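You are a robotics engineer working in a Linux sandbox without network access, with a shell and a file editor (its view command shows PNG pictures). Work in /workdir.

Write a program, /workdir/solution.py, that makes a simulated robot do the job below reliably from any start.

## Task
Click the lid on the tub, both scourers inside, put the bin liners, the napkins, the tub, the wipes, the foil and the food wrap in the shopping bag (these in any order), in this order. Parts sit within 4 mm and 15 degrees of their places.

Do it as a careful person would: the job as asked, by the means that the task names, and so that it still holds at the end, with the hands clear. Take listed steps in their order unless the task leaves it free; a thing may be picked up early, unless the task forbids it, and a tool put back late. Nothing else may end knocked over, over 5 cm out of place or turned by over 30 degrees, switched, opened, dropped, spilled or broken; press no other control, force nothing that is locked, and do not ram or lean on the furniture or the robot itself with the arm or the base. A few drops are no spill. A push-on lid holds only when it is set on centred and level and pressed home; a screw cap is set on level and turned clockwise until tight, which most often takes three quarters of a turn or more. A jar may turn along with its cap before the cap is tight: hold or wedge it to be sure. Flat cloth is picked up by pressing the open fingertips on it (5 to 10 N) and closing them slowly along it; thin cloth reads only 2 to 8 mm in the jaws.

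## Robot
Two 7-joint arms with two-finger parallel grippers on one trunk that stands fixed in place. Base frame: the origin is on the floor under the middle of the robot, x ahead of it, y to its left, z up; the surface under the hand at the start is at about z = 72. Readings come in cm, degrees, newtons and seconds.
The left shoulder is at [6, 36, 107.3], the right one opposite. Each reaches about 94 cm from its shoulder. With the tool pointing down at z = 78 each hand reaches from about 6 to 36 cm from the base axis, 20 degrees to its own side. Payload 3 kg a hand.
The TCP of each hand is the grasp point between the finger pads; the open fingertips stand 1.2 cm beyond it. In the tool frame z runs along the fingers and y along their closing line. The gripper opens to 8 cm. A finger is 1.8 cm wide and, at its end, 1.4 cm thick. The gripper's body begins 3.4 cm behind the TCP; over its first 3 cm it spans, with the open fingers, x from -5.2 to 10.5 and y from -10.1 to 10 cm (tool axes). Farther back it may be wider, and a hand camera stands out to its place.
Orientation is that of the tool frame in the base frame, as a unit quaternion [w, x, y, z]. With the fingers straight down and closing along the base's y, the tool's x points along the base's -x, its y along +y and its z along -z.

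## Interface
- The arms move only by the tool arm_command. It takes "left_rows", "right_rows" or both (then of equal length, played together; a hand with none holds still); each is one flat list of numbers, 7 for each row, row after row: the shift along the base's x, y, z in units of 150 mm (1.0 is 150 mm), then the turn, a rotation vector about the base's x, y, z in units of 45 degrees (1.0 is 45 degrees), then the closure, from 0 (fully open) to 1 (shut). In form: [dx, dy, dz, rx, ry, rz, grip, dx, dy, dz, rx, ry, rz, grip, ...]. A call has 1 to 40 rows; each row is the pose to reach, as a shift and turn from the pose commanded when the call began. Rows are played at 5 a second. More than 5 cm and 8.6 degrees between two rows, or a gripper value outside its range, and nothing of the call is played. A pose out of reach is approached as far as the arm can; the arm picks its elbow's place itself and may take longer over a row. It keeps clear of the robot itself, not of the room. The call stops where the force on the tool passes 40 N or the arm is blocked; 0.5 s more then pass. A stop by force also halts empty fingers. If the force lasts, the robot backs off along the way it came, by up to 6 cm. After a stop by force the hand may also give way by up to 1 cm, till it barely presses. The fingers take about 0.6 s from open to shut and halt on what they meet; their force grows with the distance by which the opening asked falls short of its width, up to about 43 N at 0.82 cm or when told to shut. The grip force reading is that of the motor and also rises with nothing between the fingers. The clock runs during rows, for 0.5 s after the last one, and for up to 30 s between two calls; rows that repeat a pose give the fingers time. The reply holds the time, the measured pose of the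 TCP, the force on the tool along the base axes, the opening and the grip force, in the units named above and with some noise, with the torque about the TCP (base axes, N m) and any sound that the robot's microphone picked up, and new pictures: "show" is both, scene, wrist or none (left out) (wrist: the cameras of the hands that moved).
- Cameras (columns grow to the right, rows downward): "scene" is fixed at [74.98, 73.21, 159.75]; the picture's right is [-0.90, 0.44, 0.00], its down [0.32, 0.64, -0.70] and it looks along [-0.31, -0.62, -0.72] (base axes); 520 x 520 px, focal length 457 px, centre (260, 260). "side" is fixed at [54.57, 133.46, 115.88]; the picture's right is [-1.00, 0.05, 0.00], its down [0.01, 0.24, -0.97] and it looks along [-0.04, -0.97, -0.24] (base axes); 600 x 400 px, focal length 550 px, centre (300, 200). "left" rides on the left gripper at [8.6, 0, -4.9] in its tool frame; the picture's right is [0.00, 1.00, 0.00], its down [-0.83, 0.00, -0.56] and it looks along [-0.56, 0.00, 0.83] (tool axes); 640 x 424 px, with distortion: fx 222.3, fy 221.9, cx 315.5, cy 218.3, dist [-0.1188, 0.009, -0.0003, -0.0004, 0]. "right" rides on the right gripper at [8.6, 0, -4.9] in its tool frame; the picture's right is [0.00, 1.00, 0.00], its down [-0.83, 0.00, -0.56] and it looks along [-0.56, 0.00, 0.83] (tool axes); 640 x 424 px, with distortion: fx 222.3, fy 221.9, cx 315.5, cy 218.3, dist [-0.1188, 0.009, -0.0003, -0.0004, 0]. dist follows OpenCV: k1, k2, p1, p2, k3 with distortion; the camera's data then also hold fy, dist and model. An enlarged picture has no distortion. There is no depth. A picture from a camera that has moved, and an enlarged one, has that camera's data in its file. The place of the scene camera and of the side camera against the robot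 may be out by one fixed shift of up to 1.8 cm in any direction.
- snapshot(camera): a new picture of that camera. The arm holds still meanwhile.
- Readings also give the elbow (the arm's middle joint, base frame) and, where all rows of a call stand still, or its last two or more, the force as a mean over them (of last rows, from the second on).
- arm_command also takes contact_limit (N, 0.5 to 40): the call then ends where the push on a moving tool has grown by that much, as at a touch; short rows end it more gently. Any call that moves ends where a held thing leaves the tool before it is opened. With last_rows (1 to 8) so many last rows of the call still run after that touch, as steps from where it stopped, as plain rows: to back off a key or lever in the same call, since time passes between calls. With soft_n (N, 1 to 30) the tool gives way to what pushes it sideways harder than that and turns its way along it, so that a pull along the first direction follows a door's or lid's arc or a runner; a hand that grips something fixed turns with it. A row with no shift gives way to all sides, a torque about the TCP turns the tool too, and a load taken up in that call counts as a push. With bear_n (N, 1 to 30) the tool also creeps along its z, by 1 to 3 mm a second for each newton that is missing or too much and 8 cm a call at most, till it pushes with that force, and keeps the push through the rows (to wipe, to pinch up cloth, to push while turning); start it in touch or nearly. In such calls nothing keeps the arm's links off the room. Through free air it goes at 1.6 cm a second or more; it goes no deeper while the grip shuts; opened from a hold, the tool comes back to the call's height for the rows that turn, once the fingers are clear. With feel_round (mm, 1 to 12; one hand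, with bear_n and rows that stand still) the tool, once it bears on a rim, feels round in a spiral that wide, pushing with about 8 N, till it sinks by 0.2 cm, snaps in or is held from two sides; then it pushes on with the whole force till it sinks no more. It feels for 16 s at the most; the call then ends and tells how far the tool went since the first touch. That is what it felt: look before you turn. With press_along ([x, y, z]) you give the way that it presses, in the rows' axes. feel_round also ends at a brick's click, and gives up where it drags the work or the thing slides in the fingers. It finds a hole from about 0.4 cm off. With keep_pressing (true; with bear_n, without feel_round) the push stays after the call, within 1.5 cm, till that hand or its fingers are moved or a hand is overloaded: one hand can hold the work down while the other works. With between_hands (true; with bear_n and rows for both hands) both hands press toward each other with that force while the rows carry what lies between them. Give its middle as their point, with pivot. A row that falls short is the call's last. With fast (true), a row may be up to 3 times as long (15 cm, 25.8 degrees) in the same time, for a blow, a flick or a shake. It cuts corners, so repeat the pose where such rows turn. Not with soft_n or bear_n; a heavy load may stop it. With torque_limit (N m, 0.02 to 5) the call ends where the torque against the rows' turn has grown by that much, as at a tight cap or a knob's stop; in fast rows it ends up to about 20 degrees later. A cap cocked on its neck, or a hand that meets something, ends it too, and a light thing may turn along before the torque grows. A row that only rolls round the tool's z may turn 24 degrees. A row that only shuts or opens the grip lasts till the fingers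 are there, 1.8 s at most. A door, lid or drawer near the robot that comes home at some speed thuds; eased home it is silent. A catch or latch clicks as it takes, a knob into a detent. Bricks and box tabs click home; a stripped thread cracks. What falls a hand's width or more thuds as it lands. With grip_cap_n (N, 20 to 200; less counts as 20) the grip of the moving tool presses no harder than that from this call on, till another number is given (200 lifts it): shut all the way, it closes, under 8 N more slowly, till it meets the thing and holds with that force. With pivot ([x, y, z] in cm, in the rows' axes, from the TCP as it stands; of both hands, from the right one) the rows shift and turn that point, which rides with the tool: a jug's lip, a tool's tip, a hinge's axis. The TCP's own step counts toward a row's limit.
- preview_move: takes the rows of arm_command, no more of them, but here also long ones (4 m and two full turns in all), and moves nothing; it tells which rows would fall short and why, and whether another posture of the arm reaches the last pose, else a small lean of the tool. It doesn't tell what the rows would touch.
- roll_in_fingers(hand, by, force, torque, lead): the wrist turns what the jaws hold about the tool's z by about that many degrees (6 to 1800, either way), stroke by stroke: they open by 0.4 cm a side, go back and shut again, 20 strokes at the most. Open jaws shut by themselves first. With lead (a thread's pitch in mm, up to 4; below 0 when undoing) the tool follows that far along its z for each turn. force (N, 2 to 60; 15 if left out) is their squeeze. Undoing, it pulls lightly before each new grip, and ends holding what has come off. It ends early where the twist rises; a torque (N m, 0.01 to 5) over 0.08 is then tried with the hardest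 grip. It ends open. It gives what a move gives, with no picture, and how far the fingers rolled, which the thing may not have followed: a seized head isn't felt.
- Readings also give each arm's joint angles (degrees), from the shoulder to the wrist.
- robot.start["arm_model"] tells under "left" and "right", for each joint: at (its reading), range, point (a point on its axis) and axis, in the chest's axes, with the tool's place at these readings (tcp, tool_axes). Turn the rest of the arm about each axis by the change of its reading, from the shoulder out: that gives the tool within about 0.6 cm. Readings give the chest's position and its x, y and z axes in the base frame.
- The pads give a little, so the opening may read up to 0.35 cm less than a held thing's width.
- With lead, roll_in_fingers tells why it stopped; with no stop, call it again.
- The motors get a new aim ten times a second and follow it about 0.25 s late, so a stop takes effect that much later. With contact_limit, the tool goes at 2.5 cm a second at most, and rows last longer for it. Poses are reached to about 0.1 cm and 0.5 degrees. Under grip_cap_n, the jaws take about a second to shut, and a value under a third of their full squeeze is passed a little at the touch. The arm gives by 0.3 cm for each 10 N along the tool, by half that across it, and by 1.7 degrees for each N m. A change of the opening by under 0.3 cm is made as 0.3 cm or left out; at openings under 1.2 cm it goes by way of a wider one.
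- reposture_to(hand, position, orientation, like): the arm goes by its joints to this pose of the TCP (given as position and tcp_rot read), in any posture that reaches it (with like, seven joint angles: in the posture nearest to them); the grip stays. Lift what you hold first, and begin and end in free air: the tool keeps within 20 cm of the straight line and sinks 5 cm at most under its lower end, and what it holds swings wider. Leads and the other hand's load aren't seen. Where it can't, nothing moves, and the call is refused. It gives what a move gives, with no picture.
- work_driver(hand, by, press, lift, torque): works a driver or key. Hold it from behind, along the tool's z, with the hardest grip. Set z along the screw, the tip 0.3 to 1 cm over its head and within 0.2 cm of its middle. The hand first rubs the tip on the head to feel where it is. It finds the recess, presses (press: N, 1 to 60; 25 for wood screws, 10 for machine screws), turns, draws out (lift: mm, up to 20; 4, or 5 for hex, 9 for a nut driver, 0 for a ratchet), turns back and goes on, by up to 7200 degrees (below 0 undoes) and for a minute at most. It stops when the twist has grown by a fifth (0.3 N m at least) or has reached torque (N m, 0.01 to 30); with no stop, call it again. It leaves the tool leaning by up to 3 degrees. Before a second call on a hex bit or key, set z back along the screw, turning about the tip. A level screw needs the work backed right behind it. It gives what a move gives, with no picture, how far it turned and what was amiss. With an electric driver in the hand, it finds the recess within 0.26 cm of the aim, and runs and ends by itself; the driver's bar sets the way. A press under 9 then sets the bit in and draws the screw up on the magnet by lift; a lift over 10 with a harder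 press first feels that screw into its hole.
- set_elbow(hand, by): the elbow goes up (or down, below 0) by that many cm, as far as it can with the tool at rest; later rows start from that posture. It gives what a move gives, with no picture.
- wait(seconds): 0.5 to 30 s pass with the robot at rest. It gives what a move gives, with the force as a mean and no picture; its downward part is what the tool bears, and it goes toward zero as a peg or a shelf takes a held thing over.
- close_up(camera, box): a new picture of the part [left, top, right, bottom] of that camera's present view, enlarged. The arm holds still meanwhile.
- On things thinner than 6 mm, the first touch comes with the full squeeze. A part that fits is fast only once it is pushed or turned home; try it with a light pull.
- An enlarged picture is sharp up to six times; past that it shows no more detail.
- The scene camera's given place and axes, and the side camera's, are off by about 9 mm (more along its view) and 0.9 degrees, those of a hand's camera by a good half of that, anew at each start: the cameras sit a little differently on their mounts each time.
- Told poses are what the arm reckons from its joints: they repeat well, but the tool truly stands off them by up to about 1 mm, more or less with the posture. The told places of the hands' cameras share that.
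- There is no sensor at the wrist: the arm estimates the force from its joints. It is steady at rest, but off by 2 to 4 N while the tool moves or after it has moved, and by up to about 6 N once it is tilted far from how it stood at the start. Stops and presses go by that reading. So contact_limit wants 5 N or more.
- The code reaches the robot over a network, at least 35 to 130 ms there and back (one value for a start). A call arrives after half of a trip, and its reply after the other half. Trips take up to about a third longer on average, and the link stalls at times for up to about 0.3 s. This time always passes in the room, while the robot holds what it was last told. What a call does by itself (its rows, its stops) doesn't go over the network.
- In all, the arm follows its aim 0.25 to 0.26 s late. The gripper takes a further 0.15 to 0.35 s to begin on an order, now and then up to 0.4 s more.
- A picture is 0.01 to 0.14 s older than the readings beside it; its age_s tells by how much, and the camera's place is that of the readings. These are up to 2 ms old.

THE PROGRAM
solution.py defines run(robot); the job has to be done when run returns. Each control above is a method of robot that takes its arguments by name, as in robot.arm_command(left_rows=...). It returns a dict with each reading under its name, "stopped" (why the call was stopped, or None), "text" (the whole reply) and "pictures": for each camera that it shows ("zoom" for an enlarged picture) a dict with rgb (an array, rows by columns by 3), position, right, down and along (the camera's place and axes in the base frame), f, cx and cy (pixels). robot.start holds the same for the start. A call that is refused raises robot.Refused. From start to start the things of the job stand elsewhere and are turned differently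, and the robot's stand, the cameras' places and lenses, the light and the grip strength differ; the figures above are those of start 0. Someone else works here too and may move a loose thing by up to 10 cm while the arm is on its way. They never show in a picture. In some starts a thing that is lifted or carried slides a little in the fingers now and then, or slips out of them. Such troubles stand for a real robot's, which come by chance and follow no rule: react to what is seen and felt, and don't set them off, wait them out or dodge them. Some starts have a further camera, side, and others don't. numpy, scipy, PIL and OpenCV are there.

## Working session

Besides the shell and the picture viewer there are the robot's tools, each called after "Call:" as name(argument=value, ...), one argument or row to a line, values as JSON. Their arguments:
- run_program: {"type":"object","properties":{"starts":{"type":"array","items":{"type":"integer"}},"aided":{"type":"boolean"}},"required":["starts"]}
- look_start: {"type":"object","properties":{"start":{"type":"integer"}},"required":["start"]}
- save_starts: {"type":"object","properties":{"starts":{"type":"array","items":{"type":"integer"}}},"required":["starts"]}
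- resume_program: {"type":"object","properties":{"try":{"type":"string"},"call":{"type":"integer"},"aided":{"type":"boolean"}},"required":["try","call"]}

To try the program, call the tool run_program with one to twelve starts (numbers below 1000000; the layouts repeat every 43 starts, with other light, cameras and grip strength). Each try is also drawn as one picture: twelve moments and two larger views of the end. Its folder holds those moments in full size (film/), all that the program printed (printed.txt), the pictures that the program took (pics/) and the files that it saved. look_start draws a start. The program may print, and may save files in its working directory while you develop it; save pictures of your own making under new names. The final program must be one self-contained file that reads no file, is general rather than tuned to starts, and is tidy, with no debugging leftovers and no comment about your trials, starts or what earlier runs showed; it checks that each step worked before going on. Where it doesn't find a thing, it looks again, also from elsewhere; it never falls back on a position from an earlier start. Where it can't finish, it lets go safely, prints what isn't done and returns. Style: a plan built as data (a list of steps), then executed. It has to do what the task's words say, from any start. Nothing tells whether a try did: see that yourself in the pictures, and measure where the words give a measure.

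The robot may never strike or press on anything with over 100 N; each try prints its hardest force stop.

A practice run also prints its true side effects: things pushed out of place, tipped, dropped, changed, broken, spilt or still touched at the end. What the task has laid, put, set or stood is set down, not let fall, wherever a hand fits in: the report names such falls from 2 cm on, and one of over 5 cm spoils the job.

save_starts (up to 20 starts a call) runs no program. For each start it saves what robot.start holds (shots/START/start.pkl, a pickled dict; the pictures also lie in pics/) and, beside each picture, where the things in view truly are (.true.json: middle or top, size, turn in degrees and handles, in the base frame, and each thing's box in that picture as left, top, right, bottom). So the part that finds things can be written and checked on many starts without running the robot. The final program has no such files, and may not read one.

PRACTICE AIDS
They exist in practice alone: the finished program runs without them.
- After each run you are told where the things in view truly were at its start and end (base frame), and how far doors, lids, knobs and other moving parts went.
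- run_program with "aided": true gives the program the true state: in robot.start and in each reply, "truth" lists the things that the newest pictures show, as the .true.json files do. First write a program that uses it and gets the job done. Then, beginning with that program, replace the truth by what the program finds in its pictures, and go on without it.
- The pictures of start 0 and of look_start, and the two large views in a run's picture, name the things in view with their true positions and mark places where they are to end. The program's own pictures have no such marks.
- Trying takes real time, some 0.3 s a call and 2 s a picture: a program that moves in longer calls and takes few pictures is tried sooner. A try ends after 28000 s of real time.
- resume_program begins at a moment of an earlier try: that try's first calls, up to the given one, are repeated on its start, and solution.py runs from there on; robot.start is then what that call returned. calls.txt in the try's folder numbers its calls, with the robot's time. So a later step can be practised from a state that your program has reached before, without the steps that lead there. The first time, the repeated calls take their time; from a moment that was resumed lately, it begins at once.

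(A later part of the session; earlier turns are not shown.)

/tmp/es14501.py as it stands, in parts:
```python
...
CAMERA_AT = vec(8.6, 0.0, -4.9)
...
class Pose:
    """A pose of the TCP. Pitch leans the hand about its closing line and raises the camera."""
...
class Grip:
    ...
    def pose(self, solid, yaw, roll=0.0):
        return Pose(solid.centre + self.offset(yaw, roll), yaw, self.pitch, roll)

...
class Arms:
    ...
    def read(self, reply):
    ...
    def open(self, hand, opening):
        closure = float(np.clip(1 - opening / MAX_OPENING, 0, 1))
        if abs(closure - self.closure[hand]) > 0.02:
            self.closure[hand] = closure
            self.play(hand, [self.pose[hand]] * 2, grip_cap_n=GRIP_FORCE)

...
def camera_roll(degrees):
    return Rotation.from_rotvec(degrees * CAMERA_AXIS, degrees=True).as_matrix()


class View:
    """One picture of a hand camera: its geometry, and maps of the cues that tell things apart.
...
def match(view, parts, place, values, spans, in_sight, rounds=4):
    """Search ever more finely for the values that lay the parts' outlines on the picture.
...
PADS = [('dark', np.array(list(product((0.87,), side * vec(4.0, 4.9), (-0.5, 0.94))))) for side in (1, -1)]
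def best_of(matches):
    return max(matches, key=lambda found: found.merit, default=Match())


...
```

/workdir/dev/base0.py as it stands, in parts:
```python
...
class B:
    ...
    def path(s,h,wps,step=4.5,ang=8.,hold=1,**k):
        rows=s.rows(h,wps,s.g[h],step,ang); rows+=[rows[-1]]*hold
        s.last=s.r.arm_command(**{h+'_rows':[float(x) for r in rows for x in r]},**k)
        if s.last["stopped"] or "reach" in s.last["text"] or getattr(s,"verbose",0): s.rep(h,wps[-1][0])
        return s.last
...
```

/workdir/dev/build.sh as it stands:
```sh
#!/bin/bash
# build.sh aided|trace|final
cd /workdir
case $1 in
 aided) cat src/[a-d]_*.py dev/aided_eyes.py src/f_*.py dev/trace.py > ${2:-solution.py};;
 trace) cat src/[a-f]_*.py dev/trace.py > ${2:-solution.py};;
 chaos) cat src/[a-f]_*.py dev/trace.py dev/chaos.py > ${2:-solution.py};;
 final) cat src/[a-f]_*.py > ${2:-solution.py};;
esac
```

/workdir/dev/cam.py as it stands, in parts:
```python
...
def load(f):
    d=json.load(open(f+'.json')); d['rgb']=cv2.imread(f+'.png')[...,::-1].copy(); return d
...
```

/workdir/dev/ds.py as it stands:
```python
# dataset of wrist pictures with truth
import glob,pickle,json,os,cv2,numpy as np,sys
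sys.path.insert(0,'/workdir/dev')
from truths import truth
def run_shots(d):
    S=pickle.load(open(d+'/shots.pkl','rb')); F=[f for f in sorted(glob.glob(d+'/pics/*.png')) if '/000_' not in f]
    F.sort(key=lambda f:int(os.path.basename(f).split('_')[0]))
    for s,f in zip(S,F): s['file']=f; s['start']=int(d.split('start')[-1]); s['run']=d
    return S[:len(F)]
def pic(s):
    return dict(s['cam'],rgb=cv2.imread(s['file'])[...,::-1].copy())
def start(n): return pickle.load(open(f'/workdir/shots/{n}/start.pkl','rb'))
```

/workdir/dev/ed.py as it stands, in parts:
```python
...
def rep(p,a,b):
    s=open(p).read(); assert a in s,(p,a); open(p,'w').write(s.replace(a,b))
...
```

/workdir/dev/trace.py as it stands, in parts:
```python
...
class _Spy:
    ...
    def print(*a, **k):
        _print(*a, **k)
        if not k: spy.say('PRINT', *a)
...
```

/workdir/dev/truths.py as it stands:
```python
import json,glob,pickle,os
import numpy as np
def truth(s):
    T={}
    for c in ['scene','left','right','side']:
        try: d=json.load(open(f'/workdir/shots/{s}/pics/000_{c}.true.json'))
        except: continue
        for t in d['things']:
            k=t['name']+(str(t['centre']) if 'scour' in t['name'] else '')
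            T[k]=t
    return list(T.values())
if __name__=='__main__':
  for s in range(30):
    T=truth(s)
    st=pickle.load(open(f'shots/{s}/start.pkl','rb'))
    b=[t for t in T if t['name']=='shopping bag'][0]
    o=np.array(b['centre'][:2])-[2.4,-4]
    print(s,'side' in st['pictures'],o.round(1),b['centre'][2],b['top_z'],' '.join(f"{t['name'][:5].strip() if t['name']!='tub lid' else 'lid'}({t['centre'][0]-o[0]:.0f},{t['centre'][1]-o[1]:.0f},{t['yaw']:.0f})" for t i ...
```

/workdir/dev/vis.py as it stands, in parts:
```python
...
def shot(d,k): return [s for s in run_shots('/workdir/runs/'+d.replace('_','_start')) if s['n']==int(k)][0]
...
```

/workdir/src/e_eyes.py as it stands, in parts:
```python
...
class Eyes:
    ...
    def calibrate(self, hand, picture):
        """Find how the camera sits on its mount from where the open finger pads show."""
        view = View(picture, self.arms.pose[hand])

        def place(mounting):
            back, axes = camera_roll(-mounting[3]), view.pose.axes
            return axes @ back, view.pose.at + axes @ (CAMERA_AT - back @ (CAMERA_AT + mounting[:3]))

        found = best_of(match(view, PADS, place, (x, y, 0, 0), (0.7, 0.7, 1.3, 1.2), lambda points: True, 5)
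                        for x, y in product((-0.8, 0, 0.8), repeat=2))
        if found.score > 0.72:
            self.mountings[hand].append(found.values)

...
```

```bash
cd /workdir; export OMP_NUM_THREADS=1; python3 - <<'E'
import pickle,numpy as np
np.set_printoptions(precision=2,suppress=True,linewidth=160)
import sys
sys.path.insert(0,'dev')
S=pickle.load(open('runs/069_start132/shots.pkl','rb'))
print(type(S),len(S))
s=S[0] if isinstance(S,list) else S[list(S)[0]]
print(s.keys())
for i,s in enumerate(S[:50]):
    print(i,s.get('call'),s.get('hand'),np.array(s['mount']))
E
head -c 3000 runs/069_start132/log.txt
```

```text
<class 'list'> 80
dict_keys(['n', 't', 'hand', 'truth', 'step', 'pose', 'width', 'load', 'seated', 'packed', 'loose', 'bag', 'cam', 'mount', 'table', 'covered'])
0 None right [0. 0. 0. 0.]
1 None right [0. 0. 0. 0.]
2 None right [0. 0. 0. 0.]
3 None left [ 0.7   0.33 -0.57  0.48]
4 None right [0. 0. 0. 0.]
5 None right [-0.47 -0.14  1.57 -0.43]
6 None left [ 0.71  0.33 -0.58  0.5 ]
7 None right [-0.47 -0.2   1.56 -0.44]
8 None left [ 0.7   0.3  -0.59  0.46]
9 None right [-0.47 -0.25  1.57 -0.43]
10 None right [-0.5  -0.24  1.57 -0.43]
11 None left [ 0.71  0.32 -0.59  0.46]
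12 None right [-0.52 -0.25  1.57 -0.42]
13 None right [-0.52 -0.25  1.57 -0.42]
14 None right [-0.52 -0.25  1.57 -0.42]
15 None right [-0.52 -0.25  1.57 -0.42]
16 None right [-0.52 -0.25  1.57 -0.42]
17 None left [ 0.71  0.32 -0.59  0.46]
18 None left [ 0.71  0.32 -0.59  0.46]
19 None left [ 0.71  0.32 -0.59  0.46]
20 None left [ 0.71  0.32 -0.59  0.46]
21 None left [ 0.71  0.32 -0.59  0.46]
22 None left [ 0.71  0.32 -0.59  0.46]
23 None left [ 0.71  0.32 -0.59  0.46]
24 None left [ 0.71  0.32 -0.59  0.46]
25 None left [ 0.71  0.32 -0.59  0.46]
26 None left [ 0.71  0.32 -0.59  0.46]
27 None left [ 0.71  0.32 -0.59  0.46]
28 None left [ 0.71  0.32 -0.59  0.46]
29 None left [ 0.71  0.32 -0.59  0.46]
30 None left [ 0.71  0.32 -0.59  0.46]
31 None left [ 0.71  0.32 -0.59  0.46]
32 None left [ 0.71  0.32 -0.59  0.46]
33 None left [ 0.71  0.32 -0.59  0.46]
34 None left [ 0.71  0.32 -0.59  0.46]
35 None left [ 0.71  0.32 -0.59  0.46]
36 None right [-0.52 -0.25  1.57 -0.42]
37 None right [-0.52 -0.25  1.57 -0.42]
38 None right [-0.52 -0.25  1.57 -0.42]
39 None right [-0.52 -0.25  1.57 -0.42]
40 None right [-0.52 -0.25  1.57 -0.42]
41 None right [-0.52 -0.25  1.57 -0.42]
42 None left [ 0.71  0.32 -0.59  0.46]
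43 None left [ 0.71  0.32 -0.59  0.46]
44 None left [ 0.71  0.32 -0.59  0.46]
45 None left [ 0.71  0.32 -0.59  0.46]
46 None left [ 0.71  0.32 -0.59  0.46]
47 None left [ 0.71  0.32 -0.59  0.46]
48 None right [-0.52 -0.25  1.57 -0.42]
49 None right [-0.52 -0.25  1.57 -0.42]
#0 t=0 ===== survey []
#0 t=0 seen 1.1s table (57.7,-9.7,0) d0.81   
#0 t=0 seen 0.9s    
#1 t=0 viewpoint 0.0s right [ 50.5  -9.7 112.1] y0 p0 r0
#2 t=4.9 l 11 [31.93, 47.98, 134.0] F [0.0, -0.7, 0.1] w 7.99 ff 0.1 q [4, -44, -15, 116, -10, 107, -10] 
#3 t=7.2 r 5 [50.52, -9.86, 112.17] F [1.6, 0.3, 0.0] w 7.99 ff 0.0 q [13, -8, 17, 120, 2, 68, 28] 
#4 t=7.2 seen 1.0s    
#5 t=7.2 viewpoint 0.0s right [ 50.4  10.3 112.1] y0 p0 r0
#6 t=10.2 r 6 [50.34, 10.35, 111.97] F [2.6, -0.4, 1.2] w 7.99 ff 0.0 q [24, 16, 26, 91, -7, 74, 51] 
#7 t=10.2 seen 1.1s    
#8 t=10.2 viewpoint 0.0s right [ 50.6 -29.7 112.1] y0 p0 r0
#9 t=14.2 r 10 [50.64, -29.79, 112.24] F [2.0, 0.0, -1.2] w 7.99 ff 0.1 q [4, -19, 4, 131, 1, 68, 7] 
#10 t=14.2 seen 1.0s    
#11 t=14.2 viewpoint 0.0s left [ 50.3  30.3 112.1] y0 p0 r0
#12 t=18.5 r 9 [32.05, -47.98, 133.93] F [3.1, 0.4, -1.0] w 7.99 ff 0.0 q [-3, -43, -11, 116, -8, 107, -13] 
#13 t=20.9 l 9 [50.3, 30.21, 112.03] F [1.5, -0.7, -0.6] w 7.99 ff 0.0 q [12, -19, -4, 132, -1, 68, 9] 
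#14 t=20.9 seen 1.1s    
#15 t=20.9 viewpoint 0.0s right [ 50.8 -49.7 112.1] y-0 p0 r0
#16 t=24.5 l 9 [31.93, 48.05, 134.06] F [0.6, 0.3, -1.2] w 7.99 ff 0.0 q [5, -44, -15, 116, -11, 107, -9] 
#17 t=26.6 r 8 [50.72, -49.73, 112.09] F [2.7, 0.4, 0.6] w 7.99 ff 0.0 q [0, -16, -16, 128, -4, 68, -14] 
#18 t=26.6 seen 1.1s    
#19 t=26.6 viewpoint 0.0s right [ 68.3 -10.5 112.1] y-30 p0 r0
#20 t=31.4 r 11 [68.24, -10.61, 112.18] F [3.2, 0.1, 0.2] w 7.99 ff 0.1 q [18, 22, 5, 82, -2, 77, 54] 
#21 t=31.4 seen 1.1s    
#22 t=31.4 viewpoint 0.0s left [ 68.1   9.5 112.1] y-30 p0 r0
#23 t=36.8 r 14 [32.05, -47.84, 133.93] F [0.4, -0.7, -0.4] w 7.99 ff 0.0 q [8, -45, -16, 116, -12, 108, -8] 
#24 t=40.2 l 14 [68.17, 9.45, 112.15] F [-0.7, 0.3, 1.3] w 7.99 ff 0.0 q [21, 22, 3, 81, -1, 77, -7] 
#25 t=40.2 seen 0.9s    
#26 t=40.2 viewpoint 0.0s right [ 68.4 -28.7 112.1] y30 p0 r0
#27 t=44.8 l 14 [31.94, 47.98, 133.98] F [-0.2, 0.0, -0.6] w 7.99 ff 0.0 q [4, -44, -15, 116, -11, 107, -10] 
#28 t=47.8 r 12 [68.37, -28.71, 112.13] F [1.8, -0.5, 0.9] w 7.99 ff 0.0 q [20, 13, -15, 94, 4, 73, -26] 
#29 t=47.8 seen 0.9s    
#30 t=47.8 viewpoint 0.0s left [ 67.3  28.8 112.1] y-60 p0 r0
#31 t=51.9 r 12 [32.04, -48.01, 133.92] F [1.6, -0.5, 1.6] w 7.99 ff 0.0 q [8, -45, -16, 116, -12, 108, -8] 
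#32 t=55.6 l 12 [67.23, 28.9, 112.15] F [0.4, -0.6, 0.9] w 7.99 ff 0.0 q [21, 11, -16, 98, 3, 72, -55] 
#33 t=55.6 seen 0.9s    
#34 t=55.6 viewpoint 0.0s right [ 68.5 -48.7 112.1] y30 p0 r0
#35 t=60.4 l 12 [32.08, 47.95, 133.98] F [0.2, 1.3, -0.9] w 7.99 ff 0.0 q [5, -44, -15, 116, -11, 108, -9] 
#36 t=63.9 r 11 [68.45, -48.73, 112.15] F [1.1, 0.3, 0.3] w 7.99 ff 0.1 q [15, 16, -30, 92, 9, 74, -47] 
#37 t=63.9 seen 0.9s    
#37 t=63.9 PRINT Setback: no sign of the bag
#37 t=63.9 ===== recover []
#38 t=63.9 seen 1.0s    
#38 t=63.9 ===== survey []
#39 t=63.9 seen 0.9s    
#40 t=63.9 seen 0.9s    
#41 t=63.9 viewpoint 0.0s right [ 50.3  -8.8 112.1] y30 p0 r0
#42 t=71.5 r 11 [50.32, 
```

```bash
cd /workdir; export OMP_NUM_THREADS=1; sed -n 1,40p dev/vis.py; cat > /tmp/cal.py <<'E'
NOVIS=1
exec(open('/workdir/dev/vis.py').read())
np.set_printoptions(precision=2,suppress=True,linewidth=160)
import pickle
S=pickle.load(open('/workdir/runs/069_start132/shots.pkl','rb'))
L=[]
for s in [x for x in S if x['hand']=='right'][:7]:
    view=View(pic(s|{'dir':'069_start132'}) if 0 else pic(shot('069_132',s['n'])),Pose(**s['pose']))
    def place(mounting):
        back, axes = camera_roll(-mounting[3]), view.pose.axes
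        return axes @ back, view.pose.at + axes @ (CAMERA_AT - back @ (CAMERA_AT + mounting[:3]))
    f = best_of(match(view, PADS, place, (x, y, 0, 0), (0.7, 0.7, 1.3, 1.2), lambda points: True, 5) for x, y in product((-0.8, 0, 0.8), repeat=2))
    g = match(view, PADS, place, (-.5,-.25,1.57,-.42), (0.7, 0.7, 1.3, 1.2), lambda points: True, 5)
    print(s['n'],s['width'],f.values,round(f.score,2),round(f.weakest,2),'| from truth',g.values,round(g.score,2))
E
python3 /tmp/cal.py
```

```text
# vis.py name:run_start:call[:t] ... : picture crop | cues, with the outline tracked from the truth (red); for new-style runs
exec(open('/workdir/dev/eye.py').read())
def shot(d,k): return [s for s in run_shots('/workdir/runs/'+d.replace('_','_start')) if s['n']==int(k)][0]
def sight_of(s):
    w=world_of(s); w.table=Solid(**s['table']); v=View(pic(s),Pose(**s['pose']),s['mount']); return Sight(v,w,s['width'],load_of(s))
def truth_of(s,name,near=None):
    key={'second scourer':'first scourer','closed tub':'tub'}.get(name,name); C=[so for n,so in map(true_solid,s['truth'] or []) if n==key]
    if not C: return near
    so=min(C,key=lambda so:np.linalg.norm(so.centre-near.centre) if near else 0); return KINDS[name].at(*so.centre[:2],so.yaw,so.bottom)
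if __name__=='__main__' and 'NOVIS' not in globals():
  L=[]
  for a in sys.argv[1:]:
    name,d,k=a.split(':'); s=shot(d,k); name=[n for n in KINDS if n.startswith(name)][0]; S=sight_of(s); v,w=S.view,S.world
    old=w.loose.get(name) or (w.from_bag(w.packed[name]) if name in w.packed else None); so=truth_of(s,name,old); m=S.track(name,so)
    parts=[match(v,[p],lambda x:(about(2,m.solid.yaw),m.solid.centre),[0.],[1.],S.clear_view(name),1).score for p in LOOKS[name]]
    print(a,f'merit {m.merit:.2f} seen {m.seen:.2f} doubt {m.solid.doubt:.2f}',np.round(parts,2),'off',m.solid.centre-so.centre,'true',so.centre,so.yaw,'belief',old and old.centre)
    im=(np.clip(v.rgb*.6,0,1)**.8*255).astype(np.uint8)[...,::-1].copy(); ims=[im]+[cv2.cvtColor((np.clip(v.cue(c) if c not in('edge','dark','light') else v.light/3+.7,0,1)*255).astype(np.uint8),cv2.COLOR_GRAY2BGR) for c,_ in (LOOKS[name]*2)[:2]]
    uv=v.project(so.surface(3)).clip(0,[640,424]); lo,hi=uv.min(0),uv.max(0); r=int((hi-lo).max()*1.5+10); k=280/r; c=(lo+hi)/2; P=[]
    for x in ims:
        x=cv2.resize(cv2.getRectSubPix(x,(r,r),tuple(c)),(280,280),interpolation=cv2.INTER_CUBIC)
        for _,C in LOOKS[name]:
            for u in (v.project(v.outline(m.solid.outer(C),60)[0])-c)*k+140: cv2.circle(x,tuple(int(q) for q in u.clip(-9,999)),1,(0,0,255),-1)
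        P.append(x)
    cv2.putText(P[0],f'{a} {m.merit:.2f}',(3,14),0,.5,(0,255,255),1); L.append(np.hstack(P))
  while len(L)%2: L.append(L[0]*0)
  cv2.imwrite('/tmp/a.png',np.vstack([np.hstack(L[i:i+2]) for i in range(0,len(L),2)]))
4 7.99 [ 0.69 -0.69 -1.31 -0.28] 0.33 0.32 | from truth [-0.51 -0.21  1.58 -0.61] 0.95
7 7.99 [ 0.56 -0.45 -1.13 -0.29] 0.32 0.3 | from truth [-0.5  -0.15  1.61 -0.59] 0.93
10 7.99 [-0.06  0.15  1.31  0.12] 0.7 0.47 | from truth [-0.53 -0.22  1.55 -0.54] 0.96
18 7.99 [ 0.46 -0.68 -1.1  -0.53] 0.32 0.31 | from truth [-0.49 -0.18  1.6  -0.66] 0.93
21 7.99 [-0.47 -0.14  1.57 -0.43] 0.92 0.89 | from truth [-0.46 -0.17  1.58 -0.61] 0.92
29 7.99 [-0.47 -0.25  1.56 -0.46] 0.87 0.83 | from truth [-0.47 -0.25  1.58 -0.61] 0.87
37 7.99 [-0.52 -0.27  1.58 -0.42] 0.88 0.86 | from truth [-0.56 -0.26  1.6  -0.47] 0.88
```

```bash
cd /workdir; export OMP_NUM_THREADS=1; cat dev/eye.py | head -40; cat > /tmp/cal2.py <<'E'
NOVIS=1
exec(open('/workdir/dev/vis.py').read())
np.set_printoptions(precision=2,suppress=True,linewidth=160)
import pickle,glob,os,time
M={}
for d in sorted(glob.glob('/workdir/runs/0[5-6]*_start*')):
    try: S=pickle.load(open(d+'/shots.pkl','rb'))
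    except Exception: continue
    st=int(d.split('start')[1])
    for h in('left','right'):
        X=[s for s in S if s['hand']==h and 'mount' in s]
        if len(X)>5:
            z=sum(1 for s in X if not np.any(s['mount']))
            M[(st,h)]=(np.array(X[-1]['mount']),z,os.path.basename(d))
A=np.array([m[0] for m in M.values()]); print(len(A),A.mean(0),A.std(0),A.min(0),A.max(0))
print([(k,m) for k,m in M.items() if m[1]>1])
pickle.dump(M,open('/tmp/mounts.pkl','wb'))
E
python3 /tmp/cal2.py
```

```text
import sys,os,pickle,importlib.util,numpy as np,time
sys.path.insert(0,'/workdir/dev')
os.system(f'/workdir/dev/build.sh final /tmp/es{os.getpid()}.py')
sp=importlib.util.spec_from_file_location('es',f'/tmp/es{os.getpid()}.py'); M=importlib.util.module_from_spec(sp); sys.modules['es']=M; sp.loader.exec_module(M)
from es import *
from ds import *
cv2.setNumThreads(1)
np.set_printoptions(precision=2,suppress=True,linewidth=200)
TRUE_NAMES={'tub lid':'lid','steel scourer':'first scourer'}
def true_solid(t):
    n=TRUE_NAMES.get(t['name'],t['name'])
    if n not in KINDS: return n,None
    yaw=t.get('yaw',0)+(90 if n in('wipes','food wrap','bin liners') else 0)
    if 'corners' in t:
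        c=np.array(t['corners']); yaw=bearing(max([c[1]-c[0]+c[2]-c[3],c[2]-c[1]+c[3]-c[0]],key=np.linalg.norm))
    return n,Solid(vec(*t['centre']),yaw,vec(*KINDS[n].size),KINDS[n].roll)
def start_pose(s,h):
    w,x,y,z=s[h+'_tcp_rot']; turn=Rotation.from_quat([x,y,z,w])*Rotation.from_matrix(FINGERS_DOWN.T); yaw,roll,pitch=turn.as_euler('ZXY',degrees=True)
    return Pose(vec(*s[h+'_position']),yaw,pitch,roll)
NOMOUNT=np.zeros(4)
def runs(pat='01[024]_* 029_*'): return sorted(d for p in pat.split() for d in glob.glob('/workdir/runs/'+p))
AX=vec(-.56,0,.83)
def calib(v,q,g=(0,0,0,0),sp=(.8,.8,.8,1.2),rounds=5):
    x,y0,y1,z0,z1=q
    parts=[('dark',np.array([(x,s*(4+y),z) for y in(y0,y1) for z in(z0,z1)])) for s in(1,-1)]
    def place(a):
        R=Rotation.from_rotvec(a[3]*AX,degrees=True).as_matrix().T
        return v.pose.axes@R, v.pose.at+v.pose.axes@(CAMERA_AT-R@(CAMERA_AT+a[:3]))
    return match(v,parts,place,g,sp,lambda p:True,rounds)
def mount_of(a): return a
def draw(v,parts,turn,shift,im,col=(0,0,255),k=1):
    for c,P in parts:
        for u,w in v.project(v.outline(P@turn.T+shift,60)[0]):
            if abs(u)<2000 and abs(w)<2000: cv2.circle(im,(int(u*k+k/2),int(w*k+k/2)),1,col,-1)
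def world_of(s):
    w=World(); w.bag=Solid(**s['bag']); w.table=TABLE.at(w.bag.centre[0]+10.8,w.bag.centre[1],0)
    w.loose={n:Solid(**x) for n,x in s['loose'].items()}; w.seated=dict(s['seated'])
    for n,x in s['packed'].items(): w.pack(n,Solid(**x))
    w.covered='closed tub' in(*w.loose,*w.packed,s['load'] and s['load'][0]); return w
def load_of(s): return s['load'] and Load(s['load'][0],KINDS[s['load'][0]].at(0,0,0),Grip(**s['load'][1]))
133 [-0.08  0.08 -0.05  0.  ] [0.41 0.32 0.55 0.3 ] [-1.18 -0.93 -1.44 -0.75] [1.04 0.63 1.57 0.64]
[((132, 'right'), (array([-0.52, -0.25,  1.57, -0.42]), 4, '069_start132'))]
```

```bash
cd /workdir; export OMP_NUM_THREADS=1; cat > /tmp/cal3.py <<'E'
NOVIS=1
exec(open('/workdir/dev/vis.py').read())
import pickle,time
MM=pickle.load(open('/tmp/mounts.pkl','rb')); rng=np.random.default_rng(int(sys.argv[1]))
res={'old':[],'new':[],'new2':[]}; T=dict.fromkeys(res,0)
for (st,h),(m,z,d) in list(MM.items())[int(sys.argv[1])::4]:
    S=[s for s in run_shots('/workdir/runs/'+d) if s['hand']==h and s['width']>7.9][:4]
    for s in S[:3]:
        want=np.array([.6,.5,1.0,.3])*rng.normal(size=4).clip(-2.3,2.3)   # doubled spread
        pose=Pose(**s['pose']); p=dict(pic(s)); p['position']=np.array(p['position'])+pose.axes@(m[:3]-want[:3]); want[3]=m[3]
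        view=View(p,pose)
        # the pads are fixed to the tool; the told place is moved
        CA=(p['position']-pose.at)@pose.axes
        def place(mounting):
            back, axes = camera_roll(-mounting[3]), view.pose.axes
            return axes @ back, view.pose.at + axes @ (CA - back @ (CA + mounting[:3]))
        def old(): return best_of(match(view, PADS, place, (x, y, 0, 0), (0.7, 0.7, 1.3, 1.2), lambda points: True, 5) for x, y in product((-0.8, 0, 0.8), repeat=2))
        def new(): return best_of(match(view, PADS, place, (x, y, z, 0), (0.7, 0.7, 0.9, 1.2), lambda points: True, 5) for x, y, z in product((-0.8, 0, 0.8),(-0.8, 0, 0.8),(-1.3,0,1.3)))
        def new2():
            fit=lambda g,r: match(view, PADS, place, g, (0.7, 0.7, 1.0, 1.2), lambda points: True, r)
            rough=sorted((fit((x,y,z,0),2) for x, y, z in product((-0.8, 0, 0.8),(-0.8, 0, 0.8),(-1.3,0,1.3))),key=lambda f:-f.merit)
            return best_of(fit(f.values,5) for f in rough[:3])
        for k,fn in(('old',old),('new',new),('new2',new2)):
            t=time.process_time(); f=fn(); T[k]+=time.process_time()-t
            res[k].append((f.score,np.linalg.norm((f.values-want)[:3])))
for k,r in res.items():
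    r=np.array(r); ok=r[:,0]>.72
    print(k,len(r),'accepted',ok.sum(),'bad accepted',(r[ok,1]>.3).sum(),'err med',np.median(r[ok,1]).round(3),'max',r[ok,1].max().round(2),'t',round(T[k]/len(r),2))
E
python3 /tmp/cal3.py 0 & python3 /tmp/cal3.py 1; wait
```

```text
old 99 accepted 64 bad accepted 0 err med 0.047 max 0.14 t 0.27
new 99 accepted 70 bad accepted 0 err med 0.042 max 0.12 t 0.8
new2 99 accepted 70 bad accepted 0 err med 0.037 max 0.1 t 0.44
old 102 accepted 70 bad accepted 0 err med 0.052 max 0.26 t 0.28
new 102 accepted 82 bad accepted 0 err med 0.045 max 0.12 t 0.82
new2 102 accepted 82 bad accepted 0 err med 0.046 max 0.12 t 0.45
```

```bash
cd /workdir; export OMP_NUM_THREADS=1; cat dev/ds.py | head -30; cat > /tmp/cal4.py <<'E'
NOVIS=1
exec(open('/workdir/dev/vis.py').read())
import pickle,time
MM=pickle.load(open('/tmp/mounts.pkl','rb')); rng=np.random.default_rng(int(sys.argv[1]))
for (st,h),(m,z,d) in list(MM.items())[int(sys.argv[1])::10]:
    S=[s for s in run_shots('/workdir/runs/'+d) if s['hand']==h and s['width']>7.9][:4]
    for s in S[:3]:
        want=np.array([.6,.5,1.0,.3])*rng.normal(size=4).clip(-2.3,2.3)   # doubled spread
        pose=Pose(**s['pose']); p=dict(pic(s)); p['position']=np.array(p['position'])+pose.axes@(m[:3]-want[:3]); want[3]=m[3]
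        view=View(p,pose)
        CA=(p['position']-pose.at)@pose.axes
        def place(mounting):
            back, axes = camera_roll(-mounting[3]), view.pose.axes
            return axes @ back, view.pose.at + axes @ (CA - back @ (CA + mounting[:3]))
        fit=lambda g,r: match(view, PADS, place, g, (0.7, 0.7, 1.0, 1.2), lambda points: True, r)
        rough=sorted((fit((x,y,z,0),2) for x, y, z in product((-0.8, 0, 0.8),(-0.8, 0, 0.8),(-1.3,0,1.3))),key=lambda f:-f.merit)
        f=best_of(fit(f.values,5) for f in rough[:3]); g=fit(want,5)
        if f.score<.72: print(d,h,s['n'],want,f.values,round(f.score,2),g.values,round(g.score,2))
E
python3 /tmp/cal4.py 0 & python3 /tmp/cal4.py 1; wait
```

```text
# dataset of wrist pictures with truth
import glob,pickle,json,os,cv2,numpy as np,sys
sys.path.insert(0,'/workdir/dev')
from truths import truth
def run_shots(d):
    S=pickle.load(open(d+'/shots.pkl','rb')); F=[f for f in sorted(glob.glob(d+'/pics/*.png')) if '/000_' not in f]
    F.sort(key=lambda f:int(os.path.basename(f).split('_')[0]))
    for s,f in zip(S,F): s['file']=f; s['start']=int(d.split('start')[-1]); s['run']=d
    return S[:len(F)]
def pic(s):
    return dict(s['cam'],rgb=cv2.imread(s['file'])[...,::-1].copy())
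def start(n): return pickle.load(open(f'/workdir/shots/{n}/start.pkl','rb'))
052_start24 left 19 [-0.42 -0.63 -0.62 -0.22] [-0.4  -0.62 -0.58 -0.13] 0.71 [-0.4  -0.62 -0.58 -0.19] 0.71
053_start44 left 98 [-0.08  0.68 -0.67  0.35] [-0.03  0.77 -0.67  0.91] 0.61 [-0.02  0.73 -0.67  0.68] 0.61
053_start49 left 19 [-0.1   0.27  0.21 -0.34] [-0.1   0.22  0.19 -0.49] 0.71 [-0.07  0.21  0.17 -0.5 ] 0.71
054_start64 right 161 [ 0.38 -1.1   0.05 -0.35] [-0.56 -1.59  0.76  0.34] 0.53 [ 0.47 -1.08  0.13 -0.6 ] 0.55
061_start88 right 131 [-0.4   0.47  0.05 -0.18] [-0.47  0.4   0.02 -0.38] 0.58 [ 0.27  0.04 -0.47  0.15] 0.56
061_start88 right 135 [ 0.11 -0.32 -0.38 -0.18] [-0.01 -0.38 -0.33 -0.57] 0.55 [-0.02 -0.32 -0.35 -0.25] 0.55
061_start94 left 19 [-0.26 -0.37  0.25  0.03] [-1.32  0.14  0.84 -0.31] 0.7 [-0.25 -0.38  0.23  0.11] 0.71
063_start103 left 23 [ 0.1  -0.29 -1.34 -0.17] [ 0.16 -0.38 -1.29 -0.52] 0.7 [ 0.16 -0.32 -1.3  -0.21] 0.7
063_start103 left 27 [ 0.3   0.49 -0.16 -0.17] [ 0.35  0.45 -0.13 -0.17] 0.72 [ 0.35  0.45 -0.14 -0.16] 0.71
063_start103 left 46 [ 0.52 -0.64 -0.71 -0.17] [ 0.62 -0.7  -0.74 -0.41] 0.61 [ 0.63 -0.69 -0.72 -0.32] 0.61
068_start109 right 154 [-0.34 -0.51 -1.04  0.05] [-0.3  -0.41 -1.    0.25] 0.7 [-0.3  -0.42 -1.01  0.12] 0.7
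069_start114 right 139 [ 0.84  0.58 -2.3  -0.13] [-0.16  1.08 -1.61 -1.05] 0.58 [ 1.78  0.25 -2.76  0.79] 0.59
069_start114 right 143 [ 0.2   0.21  0.37 -0.13] [0.37 0.19 0.37 0.02] 0.58 [ 0.35  0.16  0.39 -0.2 ] 0.58
069_start137 right 142 [ 0.31 -0.15 -0.53 -0.37] [ 1.18 -0.55 -1.01  0.42] 0.57 [ 1.15 -0.54 -1.    0.34] 0.57
069_start137 right 146 [ 1.09 -0.02  0.09 -0.37] [ 1.94 -0.47 -0.39  0.06] 0.54 [ 1.24 -0.13  0.09 -0.6 ] 0.53
052_start24 right 154 [ 0.22  0.15  0.03 -0.03] [ 0.97 -0.22 -0.36  1.15] 0.57 [ 0.19  0.05  0.05 -0.3 ] 0.57
053_start49 right 135 [-0.23  1.02  0.65  0.54] [0.56 0.71 0.08 0.44] 0.54 [0.58 0.72 0.08 0.61] 0.54
054_start55 left 15 [-0.74 -0.34 -0.07 -0.01] [ 0.1  -0.77 -0.54  0.32] 0.62 [-0.7  -0.41 -0.1  -0.18] 0.62
054_start55 left 19 [-0.06  0.05  0.04 -0.01] [-0.   -0.08  0.01 -0.25] 0.62 [-0.02 -0.02  0.02  0.01] 0.62
054_start60 left 26 [0.36 0.45 0.32 0.08] [ 0.07  0.98 -1.14  1.33] 0.59 [-0.3   1.01 -0.64 -0.41] 0.51
054_start60 left 30 [ 0.44 -0.25  0.88  0.08] [ 0.47 -0.34  0.92  0.14] 0.49 [ 0.47 -0.35  0.91 -0.02] 0.49
054_start60 left 53 [ 0.55 -0.01 -1.25  0.08] [ 0.62 -0.06 -1.24  0.38] 0.53 [ 0.59 -0.09 -1.23  0.08] 0.53
061_start94 right 141 [-0.06 -0.13  1.06 -0.17] [-0.06 -0.12  0.97 -0.36] 0.54 [-0.08 -0.12  0.98 -0.42] 0.54
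063_start97 left 104 [-0.43  0.23 -1.03  0.32] [-1.53  0.93 -0.18 -0.3 ] 0.58 [-0.43  0.31 -0.96  0.42] 0.46
069_start115 left 19 [-0.66  0.73 -0.05  0.08] [-0.68  0.75 -0.02  0.19] 0.69 [-0.67  0.74 -0.03  0.17] 0.69
```

```bash
cd /workdir; export OMP_NUM_THREADS=1; python3 - <<'E'
exec(open('dev/ed.py').read())
rep(E,'''        found = best_of(match(view, PADS, place, (x, y, 0, 0), (0.7, 0.7, 1.3, 1.2), lambda points: True, 5)
                        for x, y in product((-0.8, 0, 0.8), repeat=2))
''','''        def fit(guess, rounds):
            return match(view, PADS, place, guess, (0.7, 0.7, 1.0, 1.2), lambda points: True, rounds)

        rough = sorted((fit((0.8 * x, 0.8 * y, 1.3 * z, 0), 2) for x, y, z in product((-1, 0, 1), repeat=3)),
                       key=lambda found: -found.merit)
        found = best_of(fit(found.values, 5) for found in rough[:3])
''')
E
grep -n -A18 "def calibrate" src/e_eyes.py; dev/build.sh trace; cat dev/build.sh
```

```text
378:    def calibrate(self, hand, picture):
379-        """Find how the camera sits on its mount from where the open finger pads show."""
380-        view = View(picture, self.arms.pose[hand])
381-
382-        def place(mounting):
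383-            back, axes = camera_roll(-mounting[3]), view.pose.axes
384-            return axes @ back, view.pose.at + axes @ (CAMERA_AT - back @ (CAMERA_AT + mounting[:3]))
385-
386-        def fit(guess, rounds):
387-            return match(view, PADS, place, guess, (0.7, 0.7, 1.0, 1.2), lambda points: True, rounds)
388-
389-        rough = sorted((fit((0.8 * x, 0.8 * y, 1.3 * z, 0), 2) for x, y, z in product((-1, 0, 1), repeat=3)),
390-                       key=lambda found: -found.merit)
391-        found = best_of(fit(found.values, 5) for found in rough[:3])
392-        if found.score > 0.72:
393-            self.mountings[hand].append(found.values)
394-
395-    def look(self, hand, load=None, picture=None):
396-        """The sight from that hand's camera."""
#!/bin/bash
# build.sh aided|trace|final
cd /workdir
case $1 in
 aided) cat src/[a-d]_*.py dev/aided_eyes.py src/f_*.py dev/trace.py > ${2:-solution.py};;
 trace) cat src/[a-f]_*.py dev/trace.py > ${2:-solution.py};;
 chaos) cat src/[a-f]_*.py dev/trace.py dev/chaos.py > ${2:-solution.py};;
 final) cat src/[a-f]_*.py > ${2:-solution.py};;
esac
```

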